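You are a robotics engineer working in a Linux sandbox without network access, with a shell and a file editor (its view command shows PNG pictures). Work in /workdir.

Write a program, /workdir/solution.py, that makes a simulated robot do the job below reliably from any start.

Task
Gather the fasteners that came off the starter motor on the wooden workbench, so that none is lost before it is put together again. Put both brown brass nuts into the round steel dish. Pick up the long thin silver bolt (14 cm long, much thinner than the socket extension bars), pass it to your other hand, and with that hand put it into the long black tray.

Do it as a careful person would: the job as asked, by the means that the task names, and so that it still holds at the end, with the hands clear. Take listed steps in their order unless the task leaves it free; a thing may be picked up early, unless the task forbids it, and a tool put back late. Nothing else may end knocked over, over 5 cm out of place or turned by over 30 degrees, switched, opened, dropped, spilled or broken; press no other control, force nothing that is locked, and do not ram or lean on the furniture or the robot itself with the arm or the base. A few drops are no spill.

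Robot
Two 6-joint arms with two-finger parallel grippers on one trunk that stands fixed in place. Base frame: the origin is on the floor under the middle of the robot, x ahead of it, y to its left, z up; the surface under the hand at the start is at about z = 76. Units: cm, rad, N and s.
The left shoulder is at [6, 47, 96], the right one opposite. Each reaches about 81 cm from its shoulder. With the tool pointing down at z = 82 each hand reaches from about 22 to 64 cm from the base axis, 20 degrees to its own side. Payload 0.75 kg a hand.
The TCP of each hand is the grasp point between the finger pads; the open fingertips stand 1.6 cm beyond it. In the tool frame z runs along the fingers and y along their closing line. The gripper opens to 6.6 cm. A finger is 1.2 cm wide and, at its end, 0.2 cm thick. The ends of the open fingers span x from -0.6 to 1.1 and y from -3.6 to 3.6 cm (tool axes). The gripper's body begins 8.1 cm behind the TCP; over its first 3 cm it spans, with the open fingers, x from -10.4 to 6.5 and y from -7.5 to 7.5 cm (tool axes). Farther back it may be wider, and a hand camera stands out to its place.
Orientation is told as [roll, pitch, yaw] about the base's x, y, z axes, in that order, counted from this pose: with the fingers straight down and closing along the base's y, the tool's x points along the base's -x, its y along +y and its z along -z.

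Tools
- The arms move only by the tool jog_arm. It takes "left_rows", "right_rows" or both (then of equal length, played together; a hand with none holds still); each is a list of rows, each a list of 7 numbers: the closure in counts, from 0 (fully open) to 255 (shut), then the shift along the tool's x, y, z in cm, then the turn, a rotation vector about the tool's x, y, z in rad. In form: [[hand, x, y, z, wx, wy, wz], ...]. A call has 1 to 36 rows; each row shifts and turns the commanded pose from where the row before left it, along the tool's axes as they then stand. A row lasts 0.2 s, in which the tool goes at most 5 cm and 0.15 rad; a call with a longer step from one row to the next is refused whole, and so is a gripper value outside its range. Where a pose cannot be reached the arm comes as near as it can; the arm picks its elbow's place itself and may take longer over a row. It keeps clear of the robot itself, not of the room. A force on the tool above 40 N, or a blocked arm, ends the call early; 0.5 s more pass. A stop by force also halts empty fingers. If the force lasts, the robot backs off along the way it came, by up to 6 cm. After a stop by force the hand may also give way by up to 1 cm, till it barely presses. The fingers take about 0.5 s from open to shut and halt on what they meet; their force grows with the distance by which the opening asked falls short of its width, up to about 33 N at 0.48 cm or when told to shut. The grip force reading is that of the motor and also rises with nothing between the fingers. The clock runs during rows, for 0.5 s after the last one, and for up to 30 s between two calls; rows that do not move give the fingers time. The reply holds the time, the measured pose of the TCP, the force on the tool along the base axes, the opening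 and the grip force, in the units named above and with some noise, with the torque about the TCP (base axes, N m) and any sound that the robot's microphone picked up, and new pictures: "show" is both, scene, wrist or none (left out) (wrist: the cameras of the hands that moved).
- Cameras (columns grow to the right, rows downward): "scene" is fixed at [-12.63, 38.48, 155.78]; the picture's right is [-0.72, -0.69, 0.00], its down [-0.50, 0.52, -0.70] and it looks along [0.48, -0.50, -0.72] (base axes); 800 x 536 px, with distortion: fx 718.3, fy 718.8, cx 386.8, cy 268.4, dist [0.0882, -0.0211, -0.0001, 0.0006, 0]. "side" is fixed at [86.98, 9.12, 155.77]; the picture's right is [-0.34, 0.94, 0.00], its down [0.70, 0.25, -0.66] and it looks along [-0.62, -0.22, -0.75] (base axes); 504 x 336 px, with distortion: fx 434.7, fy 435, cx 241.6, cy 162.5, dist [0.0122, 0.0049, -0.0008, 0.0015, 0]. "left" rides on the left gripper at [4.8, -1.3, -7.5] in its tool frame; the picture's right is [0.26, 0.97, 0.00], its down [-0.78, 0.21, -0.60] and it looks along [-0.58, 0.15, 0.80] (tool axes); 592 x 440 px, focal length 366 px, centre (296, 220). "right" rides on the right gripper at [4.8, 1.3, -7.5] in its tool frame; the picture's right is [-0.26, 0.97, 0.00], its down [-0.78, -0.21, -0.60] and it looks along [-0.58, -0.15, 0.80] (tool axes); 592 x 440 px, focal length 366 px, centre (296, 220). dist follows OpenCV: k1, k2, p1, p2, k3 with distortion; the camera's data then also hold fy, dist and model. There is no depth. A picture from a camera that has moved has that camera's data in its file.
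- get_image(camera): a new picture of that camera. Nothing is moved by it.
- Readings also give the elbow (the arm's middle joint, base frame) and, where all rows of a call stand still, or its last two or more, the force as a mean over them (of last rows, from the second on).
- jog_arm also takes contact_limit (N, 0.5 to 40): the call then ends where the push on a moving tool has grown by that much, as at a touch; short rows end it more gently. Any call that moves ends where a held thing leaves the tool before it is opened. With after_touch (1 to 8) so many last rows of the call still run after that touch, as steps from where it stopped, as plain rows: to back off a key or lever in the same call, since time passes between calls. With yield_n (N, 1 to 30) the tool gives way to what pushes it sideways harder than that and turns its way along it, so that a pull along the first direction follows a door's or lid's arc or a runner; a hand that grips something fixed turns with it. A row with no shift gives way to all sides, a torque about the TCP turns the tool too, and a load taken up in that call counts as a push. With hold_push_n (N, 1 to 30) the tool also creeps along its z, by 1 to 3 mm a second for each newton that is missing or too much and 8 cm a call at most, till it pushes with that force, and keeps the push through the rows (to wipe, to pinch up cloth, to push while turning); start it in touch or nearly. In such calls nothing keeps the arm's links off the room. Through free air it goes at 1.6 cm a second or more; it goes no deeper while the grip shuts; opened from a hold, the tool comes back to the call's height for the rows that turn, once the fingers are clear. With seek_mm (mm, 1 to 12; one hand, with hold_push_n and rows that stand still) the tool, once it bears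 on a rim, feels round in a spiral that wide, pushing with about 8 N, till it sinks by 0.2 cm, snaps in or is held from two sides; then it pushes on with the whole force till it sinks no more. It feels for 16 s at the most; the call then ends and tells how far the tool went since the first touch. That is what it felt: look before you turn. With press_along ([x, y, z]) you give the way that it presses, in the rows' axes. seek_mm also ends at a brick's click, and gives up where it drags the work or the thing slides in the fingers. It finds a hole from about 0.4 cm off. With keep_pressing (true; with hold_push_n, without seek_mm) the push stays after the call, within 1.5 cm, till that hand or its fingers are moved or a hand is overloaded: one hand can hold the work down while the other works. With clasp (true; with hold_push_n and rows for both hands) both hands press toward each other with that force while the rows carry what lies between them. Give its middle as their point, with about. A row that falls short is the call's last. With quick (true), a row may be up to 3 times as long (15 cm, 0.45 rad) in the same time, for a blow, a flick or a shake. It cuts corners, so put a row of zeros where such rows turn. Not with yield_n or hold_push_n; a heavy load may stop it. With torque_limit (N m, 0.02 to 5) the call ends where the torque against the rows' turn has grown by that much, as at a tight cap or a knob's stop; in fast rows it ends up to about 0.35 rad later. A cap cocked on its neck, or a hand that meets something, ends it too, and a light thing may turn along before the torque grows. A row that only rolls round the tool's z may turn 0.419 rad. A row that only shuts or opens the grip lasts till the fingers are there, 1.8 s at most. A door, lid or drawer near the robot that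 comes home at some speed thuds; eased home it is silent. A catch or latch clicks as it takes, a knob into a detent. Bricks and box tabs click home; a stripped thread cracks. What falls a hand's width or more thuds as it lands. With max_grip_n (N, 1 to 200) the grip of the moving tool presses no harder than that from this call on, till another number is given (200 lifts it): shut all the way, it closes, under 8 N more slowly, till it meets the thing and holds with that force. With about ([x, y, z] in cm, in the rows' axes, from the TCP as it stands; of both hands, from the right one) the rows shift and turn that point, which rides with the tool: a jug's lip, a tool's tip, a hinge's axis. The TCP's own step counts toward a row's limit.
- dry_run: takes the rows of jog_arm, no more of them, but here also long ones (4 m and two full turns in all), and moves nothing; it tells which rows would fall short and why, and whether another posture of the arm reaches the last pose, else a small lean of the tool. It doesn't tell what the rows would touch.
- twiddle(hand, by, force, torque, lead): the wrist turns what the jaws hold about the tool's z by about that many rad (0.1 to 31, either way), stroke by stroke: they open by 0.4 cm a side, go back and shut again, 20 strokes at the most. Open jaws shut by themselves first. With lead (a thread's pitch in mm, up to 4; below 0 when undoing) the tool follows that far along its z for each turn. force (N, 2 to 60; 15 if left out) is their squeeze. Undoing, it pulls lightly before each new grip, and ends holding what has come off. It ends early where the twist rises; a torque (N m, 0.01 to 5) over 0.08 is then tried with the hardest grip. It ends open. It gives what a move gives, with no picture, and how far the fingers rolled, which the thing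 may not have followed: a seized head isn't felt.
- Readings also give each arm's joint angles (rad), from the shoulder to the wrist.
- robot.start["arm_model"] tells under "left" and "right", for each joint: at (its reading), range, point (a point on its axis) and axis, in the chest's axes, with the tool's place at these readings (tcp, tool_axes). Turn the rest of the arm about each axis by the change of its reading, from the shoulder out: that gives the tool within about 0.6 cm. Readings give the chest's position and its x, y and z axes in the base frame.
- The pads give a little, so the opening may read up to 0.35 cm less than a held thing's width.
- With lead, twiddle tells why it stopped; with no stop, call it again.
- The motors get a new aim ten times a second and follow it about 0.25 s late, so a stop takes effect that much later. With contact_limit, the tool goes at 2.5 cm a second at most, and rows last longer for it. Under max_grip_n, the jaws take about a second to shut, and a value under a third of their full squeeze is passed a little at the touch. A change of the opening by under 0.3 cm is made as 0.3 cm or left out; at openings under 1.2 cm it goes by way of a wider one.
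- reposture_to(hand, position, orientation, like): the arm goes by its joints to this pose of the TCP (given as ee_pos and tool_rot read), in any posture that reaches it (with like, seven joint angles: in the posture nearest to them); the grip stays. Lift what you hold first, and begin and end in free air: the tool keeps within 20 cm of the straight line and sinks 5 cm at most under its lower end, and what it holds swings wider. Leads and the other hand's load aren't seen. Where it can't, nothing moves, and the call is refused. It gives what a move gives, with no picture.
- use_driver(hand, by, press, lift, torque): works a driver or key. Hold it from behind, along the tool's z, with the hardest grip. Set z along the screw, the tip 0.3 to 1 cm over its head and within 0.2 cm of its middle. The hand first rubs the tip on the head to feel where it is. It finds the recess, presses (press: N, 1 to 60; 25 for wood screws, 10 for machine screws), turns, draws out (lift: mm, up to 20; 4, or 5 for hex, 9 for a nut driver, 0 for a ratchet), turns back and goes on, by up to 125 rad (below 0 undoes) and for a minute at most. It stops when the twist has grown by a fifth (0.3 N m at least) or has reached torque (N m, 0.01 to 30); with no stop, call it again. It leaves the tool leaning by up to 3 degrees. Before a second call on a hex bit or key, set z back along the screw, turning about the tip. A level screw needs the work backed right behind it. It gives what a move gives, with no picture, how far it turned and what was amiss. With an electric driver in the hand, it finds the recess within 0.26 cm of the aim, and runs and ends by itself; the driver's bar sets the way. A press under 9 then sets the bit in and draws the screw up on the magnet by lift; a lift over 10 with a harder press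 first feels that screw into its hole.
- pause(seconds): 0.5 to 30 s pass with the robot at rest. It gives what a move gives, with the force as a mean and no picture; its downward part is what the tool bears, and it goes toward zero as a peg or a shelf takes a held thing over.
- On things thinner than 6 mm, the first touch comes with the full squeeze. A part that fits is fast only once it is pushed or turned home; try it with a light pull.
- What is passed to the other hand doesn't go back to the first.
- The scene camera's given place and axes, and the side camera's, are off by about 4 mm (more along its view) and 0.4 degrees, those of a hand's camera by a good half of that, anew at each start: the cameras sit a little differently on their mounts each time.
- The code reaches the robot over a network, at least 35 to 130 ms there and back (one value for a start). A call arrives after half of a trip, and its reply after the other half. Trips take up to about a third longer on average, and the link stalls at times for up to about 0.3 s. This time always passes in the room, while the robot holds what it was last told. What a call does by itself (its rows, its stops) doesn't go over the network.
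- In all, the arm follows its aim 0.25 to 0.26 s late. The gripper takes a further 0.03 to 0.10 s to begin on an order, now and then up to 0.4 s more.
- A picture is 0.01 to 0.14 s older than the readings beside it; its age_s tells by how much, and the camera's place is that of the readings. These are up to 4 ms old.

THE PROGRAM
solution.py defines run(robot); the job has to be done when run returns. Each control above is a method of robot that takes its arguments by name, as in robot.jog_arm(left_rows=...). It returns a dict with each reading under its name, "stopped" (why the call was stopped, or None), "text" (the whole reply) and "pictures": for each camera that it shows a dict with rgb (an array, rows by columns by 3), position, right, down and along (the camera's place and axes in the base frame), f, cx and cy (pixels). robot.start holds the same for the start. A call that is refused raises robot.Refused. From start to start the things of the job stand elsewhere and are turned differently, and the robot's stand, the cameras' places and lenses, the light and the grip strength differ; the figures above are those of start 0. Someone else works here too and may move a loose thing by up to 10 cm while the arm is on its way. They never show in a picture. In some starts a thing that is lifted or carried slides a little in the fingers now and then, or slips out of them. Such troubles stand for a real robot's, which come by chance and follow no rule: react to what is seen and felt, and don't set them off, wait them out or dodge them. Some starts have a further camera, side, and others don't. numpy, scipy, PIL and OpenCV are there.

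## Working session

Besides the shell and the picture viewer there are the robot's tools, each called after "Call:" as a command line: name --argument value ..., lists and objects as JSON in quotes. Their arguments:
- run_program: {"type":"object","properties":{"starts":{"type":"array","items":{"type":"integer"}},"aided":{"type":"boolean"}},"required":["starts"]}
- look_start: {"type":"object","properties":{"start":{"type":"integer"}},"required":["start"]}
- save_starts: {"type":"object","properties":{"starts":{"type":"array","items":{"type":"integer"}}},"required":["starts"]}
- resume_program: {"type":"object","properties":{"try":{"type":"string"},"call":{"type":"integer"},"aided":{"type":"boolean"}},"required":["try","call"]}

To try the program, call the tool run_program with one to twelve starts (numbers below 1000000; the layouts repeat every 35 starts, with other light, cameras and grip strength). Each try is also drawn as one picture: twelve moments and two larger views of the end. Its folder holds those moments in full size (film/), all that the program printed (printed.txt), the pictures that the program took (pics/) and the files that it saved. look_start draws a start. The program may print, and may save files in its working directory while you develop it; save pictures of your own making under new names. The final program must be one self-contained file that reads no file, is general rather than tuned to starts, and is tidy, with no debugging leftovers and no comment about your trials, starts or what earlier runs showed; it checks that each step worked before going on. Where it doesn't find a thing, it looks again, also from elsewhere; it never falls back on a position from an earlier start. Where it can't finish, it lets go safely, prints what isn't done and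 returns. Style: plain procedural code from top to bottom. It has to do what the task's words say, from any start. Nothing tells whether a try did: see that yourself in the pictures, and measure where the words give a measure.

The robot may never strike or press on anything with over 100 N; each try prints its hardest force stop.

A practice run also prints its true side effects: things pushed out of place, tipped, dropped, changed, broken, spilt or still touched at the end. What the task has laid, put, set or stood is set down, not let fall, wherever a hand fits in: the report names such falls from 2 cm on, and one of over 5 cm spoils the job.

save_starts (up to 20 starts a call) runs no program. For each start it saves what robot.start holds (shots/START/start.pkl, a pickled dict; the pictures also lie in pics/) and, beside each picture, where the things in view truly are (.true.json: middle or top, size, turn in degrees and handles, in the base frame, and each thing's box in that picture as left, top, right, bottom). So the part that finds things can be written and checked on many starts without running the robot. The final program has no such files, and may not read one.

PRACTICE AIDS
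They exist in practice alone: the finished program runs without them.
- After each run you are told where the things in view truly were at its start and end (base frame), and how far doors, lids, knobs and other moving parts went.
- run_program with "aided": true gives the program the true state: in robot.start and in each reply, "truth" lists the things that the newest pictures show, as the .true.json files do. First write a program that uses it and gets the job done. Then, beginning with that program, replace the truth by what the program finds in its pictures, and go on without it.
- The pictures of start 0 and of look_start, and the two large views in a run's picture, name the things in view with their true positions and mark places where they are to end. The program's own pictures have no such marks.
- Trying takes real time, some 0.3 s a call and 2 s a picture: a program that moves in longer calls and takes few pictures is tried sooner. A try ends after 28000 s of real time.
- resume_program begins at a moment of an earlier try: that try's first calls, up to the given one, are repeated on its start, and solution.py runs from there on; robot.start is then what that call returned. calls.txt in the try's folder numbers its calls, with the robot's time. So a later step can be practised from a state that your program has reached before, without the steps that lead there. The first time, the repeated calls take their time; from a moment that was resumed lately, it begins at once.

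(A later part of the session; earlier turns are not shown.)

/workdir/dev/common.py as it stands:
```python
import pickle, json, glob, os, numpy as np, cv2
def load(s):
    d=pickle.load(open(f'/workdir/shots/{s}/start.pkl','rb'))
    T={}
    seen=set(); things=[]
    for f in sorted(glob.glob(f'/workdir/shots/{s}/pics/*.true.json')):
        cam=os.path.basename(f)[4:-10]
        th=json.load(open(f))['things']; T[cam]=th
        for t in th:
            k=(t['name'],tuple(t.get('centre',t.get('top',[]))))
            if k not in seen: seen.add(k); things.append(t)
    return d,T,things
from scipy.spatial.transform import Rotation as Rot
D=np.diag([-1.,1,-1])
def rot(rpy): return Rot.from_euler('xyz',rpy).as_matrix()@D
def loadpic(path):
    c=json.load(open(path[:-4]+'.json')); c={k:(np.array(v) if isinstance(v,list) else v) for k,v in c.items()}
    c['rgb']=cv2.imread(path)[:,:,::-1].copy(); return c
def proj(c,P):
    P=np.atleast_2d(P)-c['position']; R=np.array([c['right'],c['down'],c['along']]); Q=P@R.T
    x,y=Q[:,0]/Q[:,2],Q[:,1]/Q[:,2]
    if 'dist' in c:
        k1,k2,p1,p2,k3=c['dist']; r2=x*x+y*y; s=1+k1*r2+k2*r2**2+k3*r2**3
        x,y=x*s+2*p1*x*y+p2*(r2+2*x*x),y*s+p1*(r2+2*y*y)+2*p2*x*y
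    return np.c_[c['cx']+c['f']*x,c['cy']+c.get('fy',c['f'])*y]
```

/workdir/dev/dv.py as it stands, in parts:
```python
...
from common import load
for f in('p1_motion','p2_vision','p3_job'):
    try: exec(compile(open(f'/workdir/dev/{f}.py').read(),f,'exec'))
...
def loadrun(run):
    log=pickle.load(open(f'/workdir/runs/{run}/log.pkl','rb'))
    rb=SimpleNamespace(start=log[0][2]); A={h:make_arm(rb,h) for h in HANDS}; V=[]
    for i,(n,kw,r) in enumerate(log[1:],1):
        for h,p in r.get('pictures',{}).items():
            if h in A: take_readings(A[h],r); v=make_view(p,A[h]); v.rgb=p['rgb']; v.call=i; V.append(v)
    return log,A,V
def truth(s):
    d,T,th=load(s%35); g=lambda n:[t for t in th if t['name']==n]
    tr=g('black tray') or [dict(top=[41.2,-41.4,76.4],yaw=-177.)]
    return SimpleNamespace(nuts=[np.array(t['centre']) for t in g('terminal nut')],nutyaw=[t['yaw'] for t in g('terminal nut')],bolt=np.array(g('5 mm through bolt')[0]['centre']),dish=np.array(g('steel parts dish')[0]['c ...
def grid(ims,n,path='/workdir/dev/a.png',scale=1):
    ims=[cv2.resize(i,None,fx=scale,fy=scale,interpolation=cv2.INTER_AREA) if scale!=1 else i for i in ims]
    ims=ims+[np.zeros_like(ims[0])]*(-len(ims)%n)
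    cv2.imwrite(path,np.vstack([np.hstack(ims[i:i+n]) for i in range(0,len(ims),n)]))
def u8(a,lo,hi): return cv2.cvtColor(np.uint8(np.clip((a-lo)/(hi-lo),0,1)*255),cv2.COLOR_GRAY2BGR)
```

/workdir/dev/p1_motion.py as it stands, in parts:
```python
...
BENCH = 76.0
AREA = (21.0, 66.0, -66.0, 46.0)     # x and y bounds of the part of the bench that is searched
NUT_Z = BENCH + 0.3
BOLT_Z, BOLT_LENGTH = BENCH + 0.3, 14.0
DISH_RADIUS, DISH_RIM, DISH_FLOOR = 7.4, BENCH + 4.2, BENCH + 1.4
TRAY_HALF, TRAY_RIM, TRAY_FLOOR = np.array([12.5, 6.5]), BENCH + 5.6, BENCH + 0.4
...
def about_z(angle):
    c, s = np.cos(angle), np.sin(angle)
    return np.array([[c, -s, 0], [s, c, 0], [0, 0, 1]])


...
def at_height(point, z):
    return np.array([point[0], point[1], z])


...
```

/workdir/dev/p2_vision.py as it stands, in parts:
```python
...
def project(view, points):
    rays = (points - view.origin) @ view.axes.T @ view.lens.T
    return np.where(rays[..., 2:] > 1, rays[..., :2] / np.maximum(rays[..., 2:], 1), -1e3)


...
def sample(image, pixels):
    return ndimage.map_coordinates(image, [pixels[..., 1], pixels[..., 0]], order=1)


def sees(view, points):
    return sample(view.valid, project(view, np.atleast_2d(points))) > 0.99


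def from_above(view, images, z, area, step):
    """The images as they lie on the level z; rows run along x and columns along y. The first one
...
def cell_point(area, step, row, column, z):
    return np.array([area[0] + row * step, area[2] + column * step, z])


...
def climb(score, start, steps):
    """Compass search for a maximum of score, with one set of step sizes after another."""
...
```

View /workdir/dev/a.png

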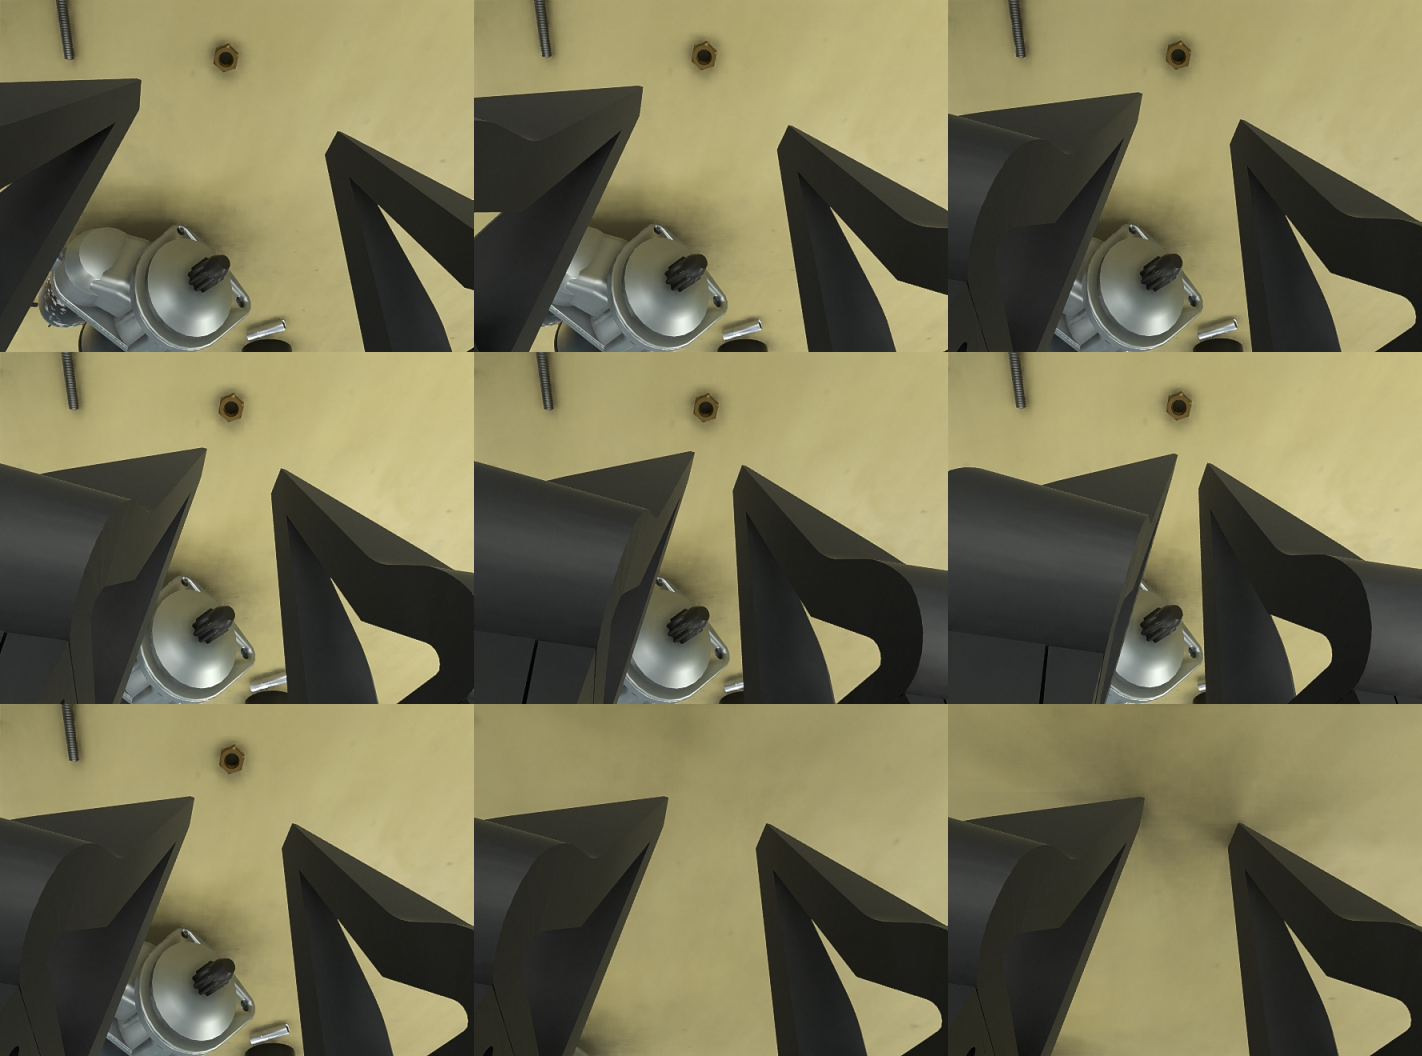

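```bash
cd /workdir && cat > dev/p2b_find.py <<'EOF'


# ---------------------------------------------------------------- finding the things

def circle(radius, z, count=36, phase=0.0):
    angles = phase + np.arange(count) * 2 * np.pi / count
    return np.c_[radius * np.cos(angles), radius * np.sin(angles), np.full(count, z)]


def rounded_box(half, z):
    return (np.array(list(product((1, -1), (1, -1), (0,))))[:, None] * np.r_[half - 1.3, 0]
            + circle(1.3, z, 12)).reshape(-1, 3)


NUT_SHAPE = np.r_[circle(0.75, 0.27, 6), circle(0.75, -0.27, 6)]
DISH_SHAPE = np.r_[circle(DISH_RADIUS, DISH_RIM - BENCH), circle(DISH_BASE, 0)]
TRAY_SHAPE = np.r_[rounded_box(TRAY_HALF, TRAY_RIM - BENCH), rounded_box(TRAY_HALF - 1, 0)]


def outline_contrast(view, image, points, width):
    """For 80 places round the outline of a convex thing: by how much the image is higher just
    inside than just outside, and whether the view shows that place."""
    pixels = project(view, points)
    if pixels.min() <= -1e3:
        return np.zeros(80), np.zeros(80, bool)
    hull = cv2.convexHull(np.float32(pixels))[:, 0]
    edges = np.roll(hull, -1, axis=0) - hull
    lengths = np.linalg.norm(edges, axis=1)
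    way = (np.arange(80) + 0.5) / 80 * lengths.sum()
    index = np.searchsorted(np.cumsum(lengths), way)
    along = edges[index] / lengths[index, None]
    line = hull[index] + along * (way - np.cumsum(lengths)[index] + lengths[index])[:, None]
    scale = view.lens[0, 0] / np.linalg.norm(points.mean(axis=0) - view.origin)
    across = np.array([0.2, 0.6, 1])[:, None, None] * max(width * scale, 1.5) * along[:, ::-1] * [1, -1]
    seen = np.minimum(sample(view.valid, line + across[-1]), sample(view.valid, line - across[-1])) > 0.99
    return np.mean(sample(image, line - across) - sample(image, line + across), axis=0) * seen, seen


def fit_outline(views, images, shape, place, yaw, widths, turning):
    """Shift a shape over its level, and turn it, onto its outline in the views. Returns its place,
    its yaw, the mean contrast along the outline, and how much of an outline was seen in all."""
    def contrasts(values, width):
        points = shape @ about_z(values[2]).T + at_height(values, place[2])
        return np.array([outline_contrast(view, image, points, width)
                         for view, image in zip(views, images)]).transpose(1, 0, 2)

    best = climb(lambda values, i: contrasts(values, widths[i])[0].sum(), [place[0], place[1], yaw],
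                 [np.array([1, 1, turning]) * width / 3 for width in widths])
    contrast, seen = contrasts(best, widths[-2])
    return at_height(best, place[2]), best[2], contrast.sum() / max(seen.sum(), 1), seen.sum() / 80


def ring_mean(image, inner, outer, step):
    size = int(outer / step) + 1
    distance = np.hypot(*np.mgrid[-size:size + 1, -size:size + 1]) * step
    kernel = np.float32((distance >= inner) & (distance <= outer))
    return cv2.filter2D(image, -1, kernel / kernel.sum(), borderType=cv2.BORDER_CONSTANT)


def find_nuts(view, area=AREA, z=NUT_Z):
    """Small dark spots that are yellower and redder than the bench, the clearest first."""
    step = 0.1
    valid, *tops = from_above(view, [np.clip(view.grey, -1.5, 1), view.brown, view.light], z, area, step)
    core, ring = ring_mean(valid, 0, 0.65, step), ring_mean(valid, 1.1, 1.6, step)
    grey, brown, light = [ring_mean(top * valid, 0, 0.65, step) / np.maximum(core, 0.01) for top in tops]
    grey_round, light_round = [ring_mean(top * valid, 1.1, 1.6, step) / np.maximum(ring, 0.01)
                               for top in tops[::2]]
    score = np.min([-grey / 0.8, (grey_round - grey) / 0.8, brown / 0.12, (light_round - light) / 0.7,
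                    (light_round + 1.1) / 0.5], axis=0) * (core > 0.9) * (ring > 0.3)
    spots, count = ndimage.label(score > 0.3)
    found = [(score[spots == i].max(), ndimage.center_of_mass(score, spots, i)) for i in range(1, count + 1)]
    return [cell_point(area, step, *cell, z) for best, cell in sorted(found, reverse=True) if best > 0.55]


def fit_nut(view, place):
    """A nut's middle, and the heading of one of its corners, from a near view."""
    brass = np.clip(-view.grey, 0, 0.7) + np.clip(-view.light, 0, 0.9)
    fits = [fit_outline([view], [brass], NUT_SHAPE, place, yaw, (0.25, 0.1, 0.05), 1.5)
            for yaw in np.arange(3) * np.pi / 9]
    return max(fits, key=lambda fit: fit[2])[:2]


def find_rods(view, image, area=AREA, z=BOLT_Z):
    """Thin straight things that stand out in the image, the longest first. Of each: its two ends,
    the thicker one first, and for each end whether it is a true end or only the last part seen."""
    step = 0.1
    valid, top = from_above(view, [image], z, area, step)
    top = cv2.GaussianBlur(top, (0, 0), 1) * valid + (1 - valid) * 0
    wide = cv2.getStructuringElement(cv2.MORPH_ELLIPSE, (15, 15))
    ridge = cv2.morphologyEx(top, cv2.MORPH_TOPHAT, wide) * valid
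    count, labels, boxes, _ = cv2.connectedComponentsWithStats(np.uint8(ridge > 0.4))
    rods = []
    for i in np.flatnonzero(boxes[:, cv2.CC_STAT_AREA] > 60)[1:]:
        cells = np.argwhere(labels == i) * step + [area[0], area[2]]
        middle = cells.mean(axis=0)
        axes = np.linalg.svd(cells - middle, full_matrices=False)[2]
        along, across = axes @ (cells - middle).T
        if not (3 < np.ptp(along) < BOLT_LENGTH + 2.5 and across.std() < 0.25):
            continue
        if np.sum(along > along.max() - 1) > np.sum(along < along.min() + 1):
            along, axes = -along, -axes
        way = np.r_[axes[0], 0]
        ends = at_height(middle, z) + np.outer([along.min(), along.max()], way)
        beyond = [end + sign * np.linspace(0, 0.9, 4)[:, None] * way for end, sign in zip(ends, (-1, 1))]
        true = [bool(sees(view, points).all() and sample(image, project(view, points[2:])).max() < 0.45)
                for points in beyond]
        rods.append(SimpleNamespace(ends=ends, true=true, length=np.ptp(along), view=view))
    return sorted(rods, key=lambda rod: -rod.length)


def find_bolt(view, area=AREA):
    """The longest piece of a thin rod that is steel, not black, or None."""
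    for rod in find_rods(view, np.clip(view.grey, 0, 1), area):
        line = project(view, np.linspace(*rod.ends, 30))
        if -1.45 < np.median(sample(view.light, line)) and (rod.length > BOLT_LENGTH - 2 or not all(rod.true)):
            return rod
    return None


def steel(view):
    return np.clip(view.grey, 0, 1) * np.clip(2 - view.grey / 1.1, 0, 1) * np.clip(view.light + 1.7, 0, 1)


def black(view):
    return np.clip(-view.light / 1.5 - 0.15, 0, 1)


def merged_top(views, measure, z, step):
    """The mean of measure(view) over the views that show a place, and where any does."""
    tops = np.array([from_above(view, [measure(view)], z, AREA, step) for view in views])
    count = tops[:, 0].sum(axis=0)
    return (tops[:, 0] * tops[:, 1]).sum(axis=0) / np.maximum(count, 1), np.float32(count > 0)


def best_match(views, measure, z, kernels, step):
    """Where one of the kernels best matches measure: the place, the kernel's index, the score."""
    top, shown = merged_top(views, measure, z, step)
    scores = np.array([cv2.filter2D((2 * top - 1) * shown, -1, kernel, borderType=cv2.BORDER_CONSTANT)
                       for kernel in kernels])
    scores[:, :round(5 / step)] = -1
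    index, row, column = np.unravel_index(scores.argmax(), scores.shape)
    return cell_point(AREA, step, row, column, BENCH), index, scores.max()


def inside_less_outside(distance):
    """A kernel that is positive within a shape and negative in a band round it."""
    inside, outside = distance < -0.7, (distance > 1.2) & (distance < 3.2)
    return np.float32(inside / inside.sum() - outside / outside.sum()) / 2


def find_dish(views, near=None):
    """The middle of the dish's base, or None."""
    if near is None:
        distance = np.hypot(*np.mgrid[-24:25, -24:25]) * 0.5 - DISH_RADIUS
        near = best_match(views, steel, DISH_RIM - 1, [inside_less_outside(distance)], 0.5)[0]
    place, _, contrast, seen = fit_outline(views, [np.clip(view.grey, 0, 1) for view in views],
                                           DISH_SHAPE, near, 0, (3, 1.2, 0.5, 0.2), 0)
    return place if contrast > 0.45 and seen > 0.35 else None, contrast, seen


def find_tray(views, near=None):
    """The middle of the tray's base and the heading of its length, or None."""
    if near is None:
        yaws, cells = np.arange(24) * np.pi / 24, np.mgrid[-36:37, -36:37].transpose(1, 2, 0) * 0.5
        kernels = [inside_less_outside((np.abs(cells @ about_z(yaw)[:2, :2]) - TRAY_HALF).max(axis=2))
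                   for yaw in yaws]
        place, index, _ = best_match(views, black, TRAY_RIM - 1.5, kernels, 0.5)
        near = place, yaws[index]
    place, yaw, contrast, seen = fit_outline(views, [black(view) for view in views], TRAY_SHAPE,
                                             *near, (3, 1.2, 0.5, 0.2), 0.1)
    return (place, yaw) if contrast > 0.45 and seen > 0.35 else None, contrast, seen
EOF
sed -i "s/for f in('p1_motion','p2_vision','p3_job')/for f in('p1_motion','p2_vision','p2b_find','p3_job')/" dev/dv.py
sed -i 's/^DISH_RADIUS, DISH_RIM, DISH_FLOOR = 7.4, BENCH + 4.2, BENCH + 1.4/DISH_RADIUS, DISH_BASE, DISH_RIM, DISH_FLOOR = 7.4, 5.5, BENCH + 4.2, BENCH + 1.4/' dev/p1_motion.py
cat > dev/t3.py <<'EOF'
exec(open('/workdir/dev/dv.py').read())
import time
for s in (11,13,15,24,47,61):
    log,A,V=loadrun(f'007_start{s}'); T=truth(s); print('==',s,T)
    t=time.time(); d=find_dish(V); t1=time.time(); tr=find_tray(V); print(d,tr,round(t1-t,1),round(time.time()-t1,1))
    for i,v in enumerate(V):
        t=time.time(); n=find_nuts(v); b=find_bolt(v); 
        dd=find_dish([v],d[0]) if d[0] is not None else None
        print(i,[x[:2] for x in n],b and (b.ends[:,:2].tolist().__repr__() and b.ends[:,:2].ravel(),b.true,round(b.length,1)),dd[0],np.array(dd[1:]),round(time.time()-t,1))
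EOF
python dev/t3.py
```

```text
== 11 namespace(nuts=[array([40.1, 26.2, 76.3]), array([53.3, 20.3, 76.3])], nutyaw=[-160.0, -81.0], bolt=array([40. , 14. , 76.3]), dish=array([42. ,  1.5, 78.1]), tray=array([ 38.7, -27.5,  76.4]), trayyaw=-23.0)
(None, np.float32(0.30611223), np.float32(4.4875)) (None, np.float64(0.2570405002210892), np.float64(2.125)) 0.1 0.2Traceback (most recent call last):
  File "/workdir/dev/t3.py", line 9, in <module>
    print(i,[x[:2] for x in n],b and (b.ends[:,:2].tolist().__repr__() and b.ends[:,:2].ravel(),b.true,round(b.length,1)),dd[0],np.array(dd[1:]),round(time.time()-t,1))
                                                                                                                          ~~^^^
TypeError: 'NoneType' object is not subscriptable
```

```bash
cd /workdir && python - <<'EOF'
p='dev/p2b_find.py'; s=open(p).read()
i=s.index('def find_dish(')
s=s[:i]+'''def guess_dish(views):
    distance = np.hypot(*np.mgrid[-24:25, -24:25]) * 0.5 - DISH_RADIUS
    return best_match(views, steel, DISH_RIM - 1, [inside_less_outside(distance)], 0.5)[0]


def fit_dish(views, near):
    """The middle of the dish's base, or None."""
    place, _, contrast, seen = fit_outline(views, [np.clip(view.grey, 0, 1) for view in views],
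                                           DISH_SHAPE, near, 0, (3, 1.2, 0.5, 0.2), 0)
    return place if contrast > 0.45 and seen > 0.35 else None, contrast, seen


def guess_tray(views):
    yaws, cells = np.arange(24) * np.pi / 24, np.mgrid[-36:37, -36:37].transpose(1, 2, 0) * 0.5
    kernels = [inside_less_outside((np.abs(cells @ about_z(yaw)[:2, :2]) - TRAY_HALF).max(axis=2))
               for yaw in yaws]
    place, index, _ = best_match(views, black, TRAY_RIM - 1.5, kernels, 0.5)
    return place, yaws[index]


def fit_tray(views, near):
    """The middle of the tray's base and the heading of its length, or None."""
    place, yaw, contrast, seen = fit_outline(views, [black(view) for view in views], TRAY_SHAPE,
                                             *near, (3, 1.2, 0.5, 0.2), 0.1)
    return (place, yaw) if contrast > 0.45 and seen > 0.35 else None, contrast, seen
'''
open(p,'w').write(s)
EOF
cat > dev/t3.py <<'EOF'
exec(open('/workdir/dev/dv.py').read())
import time
f=lambda x:None if x is None else np.round(np.float64(x),1).tolist()
for s in (11,13,15,24,47,61):
    log,A,V=loadrun(f'007_start{s}'); T=truth(s); print('==',s,f(T.nuts),f(T.bolt),f(T.dish),f(T.tray),T.trayyaw%180)
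    d=guess_dish(V); tr=guess_tray(V); print(d,tr[0],np.degrees(tr[1]))
    for i,v in enumerate(V):
        t=time.time(); n=find_nuts(v); b=find_bolt(v); 
        dd=fit_dish([v],d); tt=fit_tray([v],tr)
        print(i,[f(x[:2]) for x in n],b and (f(b.ends[:,:2].ravel()),np.int32(b.true).tolist(),f(b.length)),'D',f(dd[0]),f(dd[1:]),'T',tt[0] and (f(tt[0][0][:2]),f(np.degrees(tt[0][1]))),f(tt[1:]))
EOF
python dev/t3.py
```

```text
== 11 [[40.1, 26.2, 76.3], [53.3, 20.3, 76.3]] [40.0, 14.0, 76.3] [42.0, 1.5, 78.1] [38.7, -27.5, 76.4] 157.0
[42.5  1.  76. ] [ 39.5 -28.   76. ] 157.5
0 [[38.6, 25.6], [51.3, 20.1]] ([60.8, 13.5, 55.0, 15.7], [0, 1], 6.2) D None [0.0, 0.0] T None [0.0, 0.0]
1 [[50.6, 19.9], [38.0, 25.7]] ([31.4, 13.7, 44.9, 13.8], [1, 1], 13.5) D None [0.8, 0.3] T None [0.0, 0.0]
2 [[50.3, 19.5]] ([21.2, 25.8, 21.3, 11.3], [0, 0], 14.5) D [40.4, 1.7, 76.0] [0.7, 0.8] T None [0.0, 0.0]
3 [[52.3, 20.0], [39.2, 25.5]] ([35.5, 13.0, 46.3, 13.4], [0, 1], 10.8) D [42.0, -0.5, 76.0] [0.6, 0.7] T None [0.4, 0.4]
4 [] None D None [0.0, 0.0] T None [0.4, 1.0]
5 [] ([33.0, 14.3, 38.4, 14.5], [1, 0], 5.4) D [42.1, 1.6, 76.0] [0.6, 0.6] T None [0.2, 0.4]
6 [[53.3, 21.2]] ([47.1, 14.6, 39.1, 14.4], [1, 0], 8.0) D [42.1, 1.9, 76.0] [0.6, 0.9] T None [0.0, 0.0]
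7 [[39.1, 25.2], [52.3, 20.1]] ([33.7, 13.5, 42.3, 13.7], [0, 0], 8.6) D [41.7, 1.2, 76.0] [0.7, 1.0] T None [0.0, 0.0]
8 [] None D None [0.0, 0.0] T None [0.3, 0.3]
== 13 [[52.0, 15.1, 76.3], [52.1, 18.4, 76.3]] [40.0, 4.0, 76.3] [31.4, -14.2, 78.1] [36.1, -37.4, 76.4] 165.0
[ 34.  -14.5  76. ] [ 39. -39.  76.] 172.49999999999997
0 [[52.3, 18.0]] ([22.1, 46.0, 22.5, 42.8], [0, 0], 3.2) D None [0.0, 0.0] T None [0.0, 0.0]
1 [[51.1, 14.1], [51.1, 17.4]] ([32.7, 31.3, 35.3, 45.9], [1, 0], 14.8) D None [-0.0, 0.1] T None [0.0, 0.0]
2 [[50.2, 16.8], [50.2, 13.6]] ([36.4, -5.4, 42.7, -19.3], [1, 0], 15.3) D None [0.7, 0.2] T None [0.0, 0.0]
3 [[52.6, 14.6], [52.6, 18.0]] ([34.1, 15.8, 23.6, 7.0], [1, 0], 13.7) D None [0.6, 0.0] T None [0.5, 0.2]
4 [] ([23.8, -22.2, 24.4, -18.4], [0, 1], 3.8) D [32.3, -15.0, 76.0] [0.7, 0.6] T None [0.3, 0.8]
5 [] ([46.7, 6.2, 54.8, 9.0], [0, 0], 8.6) D [32.9, -13.9, 76.0] [0.5, 0.9] T None [0.2, 0.2]
6 [[54.0, 17.3], [53.9, 20.7]] ([34.4, 4.5, 49.2, 5.3], [1, 1], 14.8) D None [0.6, 0.3] T None [0.0, 0.0]
7 [[52.1, 19.0], [52.2, 15.7]] ([33.9, 3.3, 47.8, 4.4], [0, 1], 14.0) D None [0.8, 0.2] T None [0.0, 0.0]
8 [] None D None [0.3, 0.1] T ([37.7, -38.9], 166.8) [0.5, 0.6]
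== 15 [[31.6, -10.1, 76.3], [43.7, -0.1, 76.3]] [40.0, -6.0, 76.3] [44.5, -16.7, 78.1] [36.0, -49.2, 76.4] 139.0
[ 45.5 -17.   76. ] [ 38.  -49.5  76. ] 142.5
0 [] ([65.9, 12.2, 56.5, 15.6], [0, 0], 10.0) D None [0.0, 0.0] T None [0.0, 0.0]
1 [[31.2, -9.2]] ([64.0, -3.6, 52.5, 0.4], [0, 1], 12.1) D None [0.0, 0.0] T None [0.0, 0.0]
2 [[43.2, 0.5], [31.5, -9.4]] ([65.9, -8.6, 56.0, -7.0], [0, 0], 10.1) D None [0.8, 0.2] T None [0.0, 0.0]
3 [[43.3, 0.2]] ([41.7, -45.7, 40.1, -29.7], [0, 0], 16.1) D None [0.4, 0.8] T None [0.5, 0.1]
4 [[32.2, -9.5]] None D [45.1, -16.2, 76.0] [0.5, 0.6] T None [0.3, 0.5]
5 [[44.3, 1.2], [32.1, -9.0]] ([33.6, -4.9, 47.8, -4.7], [1, 1], 14.2) D [45.7, -15.5, 76.0] [0.7, 0.8] T None [0.0, 0.0]
6 [[44.1, 1.0], [32.3, -9.1]] ([33.4, -5.1, 47.8, -4.9], [1, 1], 14.4) D None [0.6, 0.2] T None [0.0, 0.0]
7 [[44.0, 0.6]] ([33.3, -5.6, 47.5, -5.3], [1, 1], 14.2) D [45.5, -16.0, 76.0] [0.6, 0.5] T None [0.0, 0.0]
8 [] None D None [0.8, 0.0] T None [0.4, 0.8]
== 24 [[50.8, 12.8, 76.3], [42.5, 20.1, 76.3]] [45.0, 9.0, 76.3] [50.0, -3.0, 78.1] [34.3, -12.2, 76.4] 88.0
[52.5 -2.5 76. ] [ 36.  -12.5  76. ] 90.0
0 [[44.3, 21.1]] None D None [0.0, 0.0] T None [0.0, 0.0]
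1 [[45.2, 20.5], [53.7, 12.8]] ([40.1, 9.3, 54.8, 8.9], [1, 1], 14.7) D None [0.6, 0.3] T None [0.2, 0.2]
2 [[54.2, 12.8], [45.3, 20.4]] ([40.4, 8.9, 55.5, 8.8], [1, 1], 15.1) D None [0.4, 0.6] T None [0.3, 0.3]
3 [[51.4, 13.7], [43.5, 21.2]] ([38.5, 10.9, 52.3, 10.1], [1, 1], 13.8) D None [0.4, 1.0] T None [0.4, 0.3]
4 [] ([28.2, -3.9, 28.8, -0.3], [0, 0], 3.6) D None [0.0, 0.0] T None [0.4, 0.6]
5 [] None D None [0.4, 1.0] T None [0.4, 0.9]
6 [[52.6, 13.4]] ([39.3, 9.4, 54.0, 9.6], [1, 1], 14.7) D None [0.4, 0.6] T None [0.4, 0.2]
7 [[42.8, 18.5], [51.3, 12.1]] ([38.7, 8.2, 52.7, 8.6], [1, 1], 14.0) D [50.6, -3.1, 76.0] [0.6, 0.8] T None [0.5, 0.3]
8 [] None D None [0.0, 0.0] T None [0.2, 0.1]
== 47 [[39.6, 20.8, 76.3], [50.8, 12.8, 76.3]] [40.0, 4.0, 76.3] [37.4, -19.0, 78.1] [41.2, -41.4, 76.4] 3.0
[ 37.5 -18.   76. ] [ 50.5 -39.   76. ] 150.0
0 [] ([63.1, 12.7, 58.6, 14.3], [0, 0], 4.8) D None [0.0, 0.0] T None [0.0, 0.0]
1 [[49.3, 11.5], [38.7, 19.7]] ([66.0, -4.8, 55.0, -0.9], [0, 0], 11.6) D None [0.0, 0.0] T None [0.0, 0.0]
2 [[49.5, 11.3]] ([32.4, 3.5, 45.7, 3.0], [1, 1], 13.3) D None [0.7, 0.1] T None [0.0, 0.0]
3 [[49.8, 11.9], [39.0, 20.1]] ([36.4, 3.1, 45.6, 3.0], [0, 1], 9.2) D None [0.4, 0.4] T None [0.1, 0.4]
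4 [] None D [37.7, -18.2, 76.0] [0.6, 0.7] T None [0.1, 0.7]
5 [] ([47.6, 5.3, 43.4, 5.3], [1, 0], 4.2) D [37.0, -17.6, 76.0] [0.7, 0.8] T None [-0.0, 0.0]
6 [[51.3, 14.2]] ([33.1, 5.5, 47.1, 5.3], [1, 1], 14.0) D None [0.5, 0.3] T None [0.0, 0.0]
7 [[40.1, 23.2], [51.4, 14.6]] ([33.4, 5.8, 47.1, 5.5], [0, 1], 13.7) D None [0.8, 0.2] T None [0.0, 0.0]
8 [] ([60.1, -27.1, 56.5, -27.3], [0, 0], 3.6) D None [0.5, 0.2] T None [0.1, 0.9]
== 61 [[37.5, 12.3, 76.3], [45.3, -2.2, 76.3]] [40.0, -6.0, 76.3] [34.2, -20.7, 78.1] [35.6, -46.1, 76.4] 118.0
[ 35.5 -22.5  76. ] [ 37.  -48.5  76. ] 119.99999999999999
0 [[37.4, 12.2]] ([60.9, 45.8, 65.9, 45.7], [0, 0], 5.0) D None [0.0, 0.0] T None [0.0, 0.0]
1 [[37.2, 12.2]] None D None [0.0, 0.0] T None [0.0, 0.0]
2 [[37.1, 12.0], [44.9, -2.4]] ([32.9, -6.2, 37.1, -6.2], [1, 0], 4.2) D None [0.5, 0.1] T None [0.0, 0.0]
3 [[45.2, -1.9], [37.5, 12.4]] ([37.6, -5.8, 42.8, -5.7], [0, 0], 5.2) D None [0.5, 0.2] T None [0.2, 0.1]
4 [] ([23.5, -22.8, 24.2, -18.6], [0, 1], 4.2) D [35.1, -22.8, 76.0] [0.6, 0.9] T None [0.2, 0.6]
5 [[47.7, -3.0]] ([35.1, -7.3, 49.8, -6.9], [1, 1], 14.7) D None [0.4, 0.7] T None [0.4, 0.1]
6 [[38.5, 11.4], [47.9, -2.9]] ([35.1, -7.2, 43.6, -7.0], [1, 0], 8.5) D None [0.4, 0.2] T None [0.0, 0.0]
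7 [[46.0, -4.0], [37.5, 8.7]] ([34.0, -8.2, 48.0, -7.5], [1, 1], 14.0) D None [0.0, 0.0] T None [0.0, 0.0]
8 [] None D None [0.8, 0.1] T None [0.4, 0.8]
```

```bash
cd /workdir && cat > dev/t4.py <<'EOF'
exec(open('/workdir/dev/dv.py').read())
ims=[]
for s,i in ((47,4),(47,8),(11,4),(24,5)):
    log,A,V=loadrun(f'007_start{s}'); v=V[i]
    ims+=[v.rgb[:,:,::-1].copy(),u8(v.grey,-0.5,1.5),u8(v.light,-2.5,0.5)]
grid(ims,3,scale=0.8)
EOF
python dev/t4.py
```

```text
(no output)
```

View /workdir/dev/a.png

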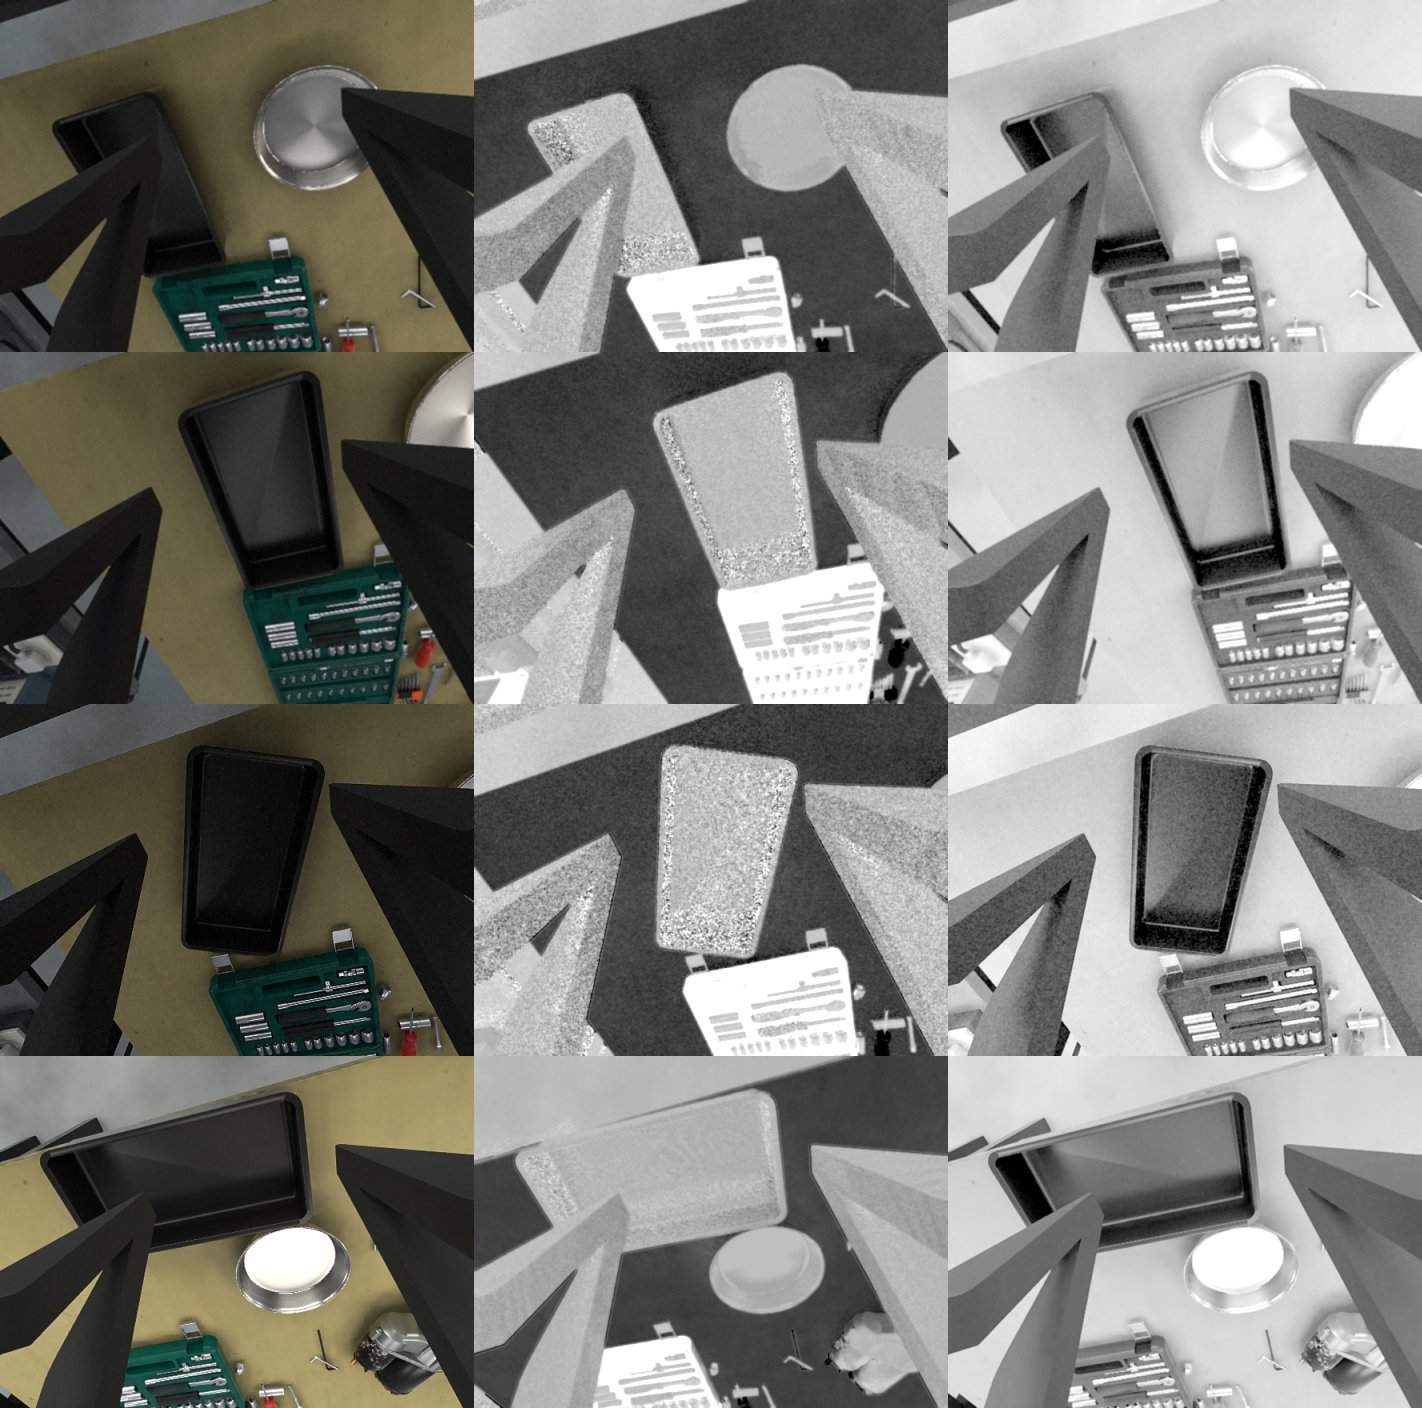

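```bash
cd /workdir && python - <<'EOF'
p='dev/p2b_find.py'; s=open(p).read()
a=s.index('def steel(view)'); b=s.index('def merged_top')
s=s[:a]+'''def colourless(view):
    return np.interp(cv2.GaussianBlur(view.grey, (0, 0), 1), [0.1, 0.9, 1.4, 1.8], [0, 1, 1, 0])


def steel(view):
    return colourless(view) * np.interp(view.light, [-1.4, -0.6], [0, 1])


def black(view):
    return colourless(view) * np.interp(view.light, [-0.3, 0.2], [1, 0])


'''+s[b:]
s=s.replace("[np.clip(view.grey, 0, 1) for view in views],\n                                           DISH_SHAPE","[colourless(view) for view in views],\n                                           DISH_SHAPE")
s=s.replace("[black(view) for view in views], TRAY_SHAPE","[colourless(view) for view in views], TRAY_SHAPE")
s=s.replace("top = cv2.GaussianBlur(top, (0, 0), 1) * valid + (1 - valid) * 0","top = cv2.GaussianBlur(np.maximum(top, 1 - valid), (0, 0), 0.7)")
s=s.replace("contrasts(best, widths[-2])","contrasts(best, widths[1])")
open(p,'w').write(s)
EOF
python dev/t3.py
```

```text
== 11 [[40.1, 26.2, 76.3], [53.3, 20.3, 76.3]] [40.0, 14.0, 76.3] [42.0, 1.5, 78.1] [38.7, -27.5, 76.4] 157.0
[42.5  1.  76. ] [ 39.5 -28.   76. ] 157.5
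0 [[38.6, 25.6], [51.3, 20.1]] ([32.1, 13.1, 37.8, 13.3], [1, 0], 5.7) D None [0.0, 0.0] T None [0.0, 0.0]
1 [[50.6, 19.9], [38.0, 25.7]] ([31.4, 13.7, 44.9, 13.8], [1, 1], 13.5) D None [1.0, 0.3] T None [0.0, 0.0]
2 [[50.3, 19.5]] ([21.2, 25.8, 21.3, 11.4], [0, 0], 14.4) D [40.4, 1.7, 76.0] [0.9, 0.8] T None [0.0, 0.0]
3 [[52.3, 20.0], [39.2, 25.5]] ([35.7, 13.0, 46.4, 13.4], [0, 1], 10.7) D [42.0, -0.5, 76.0] [0.8, 0.7] T None [0.1, 0.4]
4 [] None D None [0.0, 0.0] T ([38.6, -27.6], 158.3) [0.7, 1.0]
5 [] ([33.0, 14.3, 38.3, 14.5], [1, 0], 5.3) D [42.5, 1.6, 76.0] [0.9, 0.6] T None [0.7, 0.3]
6 [[53.3, 21.2]] ([47.1, 14.6, 39.6, 14.4], [1, 0], 7.5) D [42.1, 1.9, 76.0] [0.9, 0.9] T None [0.0, 0.0]
7 [[39.1, 25.2], [52.3, 20.1]] ([33.9, 13.5, 46.2, 13.8], [0, 1], 12.3) D [41.7, 1.2, 76.0] [0.9, 1.0] T None [0.0, 0.0]
8 [] None D None [0.0, 0.0] T None [0.7, 0.4]
== 13 [[52.0, 15.1, 76.3], [52.1, 18.4, 76.3]] [40.0, 4.0, 76.3] [31.4, -14.2, 78.1] [36.1, -37.4, 76.4] 165.0
[ 34.  -14.5  76. ] [ 39. -39.  76.] 165.0
0 [[52.3, 18.0]] None D None [0.0, 0.0] T None [0.0, 0.0]
1 [[51.1, 14.1], [51.1, 17.4]] None D None [0.0, 0.0] T None [0.0, 0.0]
2 [[50.2, 16.8], [50.2, 13.6]] ([32.0, 2.8, 45.7, 2.8], [1, 1], 13.7) D None [0.9, 0.2] T None [0.0, 0.0]
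3 [[52.6, 14.6], [52.6, 18.0]] ([37.2, 3.2, 43.5, 3.2], [0, 0], 6.3) D None [0.0, 0.0] T None [0.1, 0.2]
4 [] None D [32.3, -15.0, 76.0] [0.8, 0.6] T ([39.8, -38.0], 166.7) [0.6, 0.8]
5 [] None D [32.9, -13.9, 76.0] [0.8, 0.9] T None [0.9, 0.1]
6 [[54.0, 17.3], [53.9, 20.7]] ([34.3, 4.5, 49.3, 5.3], [1, 1], 15.0) D None [0.9, 0.3] T None [0.0, 0.0]
7 [[52.1, 19.0], [52.2, 15.7]] ([34.0, 3.4, 47.8, 4.4], [0, 1], 13.9) D None [0.9, 0.2] T None [0.0, 0.0]
8 [] None D None [0.8, 0.1] T ([37.6, -39.4], 167.7) [0.8, 0.6]
== 15 [[31.6, -10.1, 76.3], [43.7, -0.1, 76.3]] [40.0, -6.0, 76.3] [44.5, -16.7, 78.1] [36.0, -49.2, 76.4] 139.0
[ 45.5 -17.   76. ] [ 38.  -49.5  76. ] 142.5
0 [] ([23.0, 45.6, 30.0, 45.7], [0, 0], 7.0) D None [0.0, 0.0] T None [0.0, 0.0]
1 [[31.2, -9.2]] ([35.4, 45.6, 25.8, 45.7], [0, 0], 9.6) D None [0.0, 0.0] T None [0.0, 0.0]
2 [[43.2, 0.5], [31.5, -9.4]] ([32.9, -5.4, 37.4, -5.3], [1, 0], 4.5) D None [1.0, 0.1] T None [0.0, 0.0]
3 [[43.3, 0.2]] ([38.0, -6.0, 46.5, -5.7], [0, 1], 8.5) D [44.3, -16.6, 76.0] [0.6, 0.8] T None [0.2, 0.1]
4 [[32.2, -9.5]] None D [45.2, -16.2, 76.0] [0.8, 0.6] T ([37.5, -49.5], 139.6) [0.7, 0.4]
5 [[44.3, 1.2], [32.1, -9.0]] ([33.6, -4.9, 47.9, -4.7], [1, 1], 14.3) D [45.7, -15.5, 76.0] [0.9, 0.8] T None [0.0, 0.0]
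6 [[44.1, 1.0], [32.3, -9.1]] ([33.4, -5.1, 45.5, -4.9], [1, 0], 12.1) D None [0.8, 0.2] T None [0.0, 0.0]
7 [[44.0, 0.6]] ([33.3, -5.6, 47.5, -5.3], [1, 1], 14.2) D [45.5, -16.0, 76.0] [0.8, 0.4] T None [0.0, 0.0]
8 [] None D None [0.0, 0.0] T ([38.1, -49.8], 140.8) [0.5, 0.8]
== 24 [[50.8, 12.8, 76.3], [42.5, 20.1, 76.3]] [45.0, 9.0, 76.3] [50.0, -3.0, 78.1] [34.3, -12.2, 76.4] 88.0
[52.5 -2.5 76. ] [ 36.  -12.5  76. ] 90.0
0 [[44.3, 21.1]] None D None [0.0, 0.0] T None [0.0, 0.0]
1 [[45.2, 20.5], [53.7, 12.8]] ([40.1, 9.3, 54.8, 8.9], [1, 1], 14.7) D None [0.9, 0.3] T None [0.4, 0.1]
2 [[54.2, 12.8], [45.3, 20.4]] ([40.4, 8.9, 55.5, 8.8], [1, 1], 15.1) D [53.9, -3.5, 76.0] [0.6, 0.6] T None [0.6, 0.2]
3 [[51.4, 13.7], [43.5, 21.2]] ([38.5, 10.9, 52.3, 10.1], [1, 1], 13.8) D [49.5, -0.3, 76.0] [0.5, 1.0] T None [0.7, 0.2]
4 [] None D None [0.0, 0.0] T None [0.4, 0.6]
5 [] None D [52.9, -3.2, 76.0] [0.6, 1.0] T None [0.4, 0.8]
6 [[52.6, 13.4]] ([39.3, 9.4, 54.1, 9.6], [1, 1], 14.8) D [53.0, -2.6, 76.0] [0.7, 0.6] T None [0.7, 0.2]
7 [[42.8, 18.5], [51.3, 12.1]] ([38.7, 8.2, 52.7, 8.6], [1, 1], 14.0) D [50.7, -3.1, 76.0] [0.8, 0.7] T None [0.7, 0.3]
8 [] None D None [0.0, 0.0] T None [1.0, 0.1]
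== 47 [[39.6, 20.8, 76.3], [50.8, 12.8, 76.3]] [40.0, 4.0, 76.3] [37.4, -19.0, 78.1] [41.2, -41.4, 76.4] 3.0
[ 37.5 -18.5  76. ] [ 43. -41.  76.] 0.0
0 [] None D None [0.0, 0.0] T None [0.0, 0.0]
1 [[49.3, 11.5], [38.7, 19.7]] None D None [0.0, 0.0] T None [0.0, 0.0]
2 [[49.5, 11.3]] ([32.4, 3.5, 45.8, 3.0], [1, 1], 13.4) D None [0.9, 0.1] T None [0.0, 0.0]
3 [[49.8, 11.9], [39.0, 20.1]] ([36.6, 3.1, 45.7, 3.0], [0, 1], 9.1) D [36.0, -21.3, 76.0] [0.6, 0.4] T None [0.6, 0.2]
4 [] None D [37.7, -18.1, 76.0] [0.8, 0.7] T ([40.9, -41.1], 2.3) [0.8, 0.8]
5 [] None D [37.1, -17.6, 76.0] [0.9, 0.8] T None [0.0, 0.1]
6 [[51.3, 14.2]] ([33.1, 5.5, 47.2, 5.3], [1, 1], 14.1) D None [0.8, 0.3] T None [0.0, 0.0]
7 [[40.1, 23.2], [51.4, 14.6]] ([33.6, 5.8, 47.1, 5.5], [0, 1], 13.5) D None [1.0, 0.2] T None [0.0, 0.0]
8 [] None D None [0.9, 0.2] T ([41.6, -41.2], 1.9) [0.7, 0.9]
== 61 [[37.5, 12.3, 76.3], [45.3, -2.2, 76.3]] [40.0, -6.0, 76.3] [34.2, -20.7, 78.1] [35.6, -46.1, 76.4] 118.0
[ 36.  -22.5  76. ] [ 37.  -48.5  76. ] 112.49999999999999
0 [[37.4, 12.2]] ([65.9, 45.7, 60.9, 45.7], [0, 0], 5.0) D None [0.0, 0.0] T None [0.0, 0.0]
1 [[37.2, 12.2]] None D None [0.0, 0.0] T None [0.0, 0.0]
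2 [[37.1, 12.0], [44.9, -2.4]] ([32.9, -6.2, 36.9, -6.1], [1, 0], 4.0) D None [0.8, 0.1] T None [0.0, 0.0]
3 [[45.2, -1.9], [37.5, 12.4]] ([42.8, -5.7, 37.8, -5.8], [0, 0], 5.0) D None [0.3, 0.3] T None [0.3, 0.1]
4 [] None D [35.2, -22.7, 76.0] [0.8, 0.9] T ([37.1, -48.4], 118.8) [0.5, 0.5]
5 [[47.7, -3.0]] ([35.1, -7.3, 49.8, -6.9], [1, 1], 14.7) D [36.2, -22.5, 76.0] [0.8, 0.7] T None [0.0, 0.1]
6 [[38.5, 11.4], [47.9, -2.9]] ([35.1, -7.2, 43.4, -7.0], [1, 0], 8.3) D None [0.6, 0.1] T None [0.0, 0.0]
7 [[46.0, -4.0], [37.5, 8.7]] ([34.0, -8.2, 48.0, -7.5], [1, 1], 14.0) D None [0.0, 0.0] T None [0.0, 0.0]
8 [] None D None [1.0, 0.1] T ([35.7, -47.9], 121.9) [0.7, 0.7]
```

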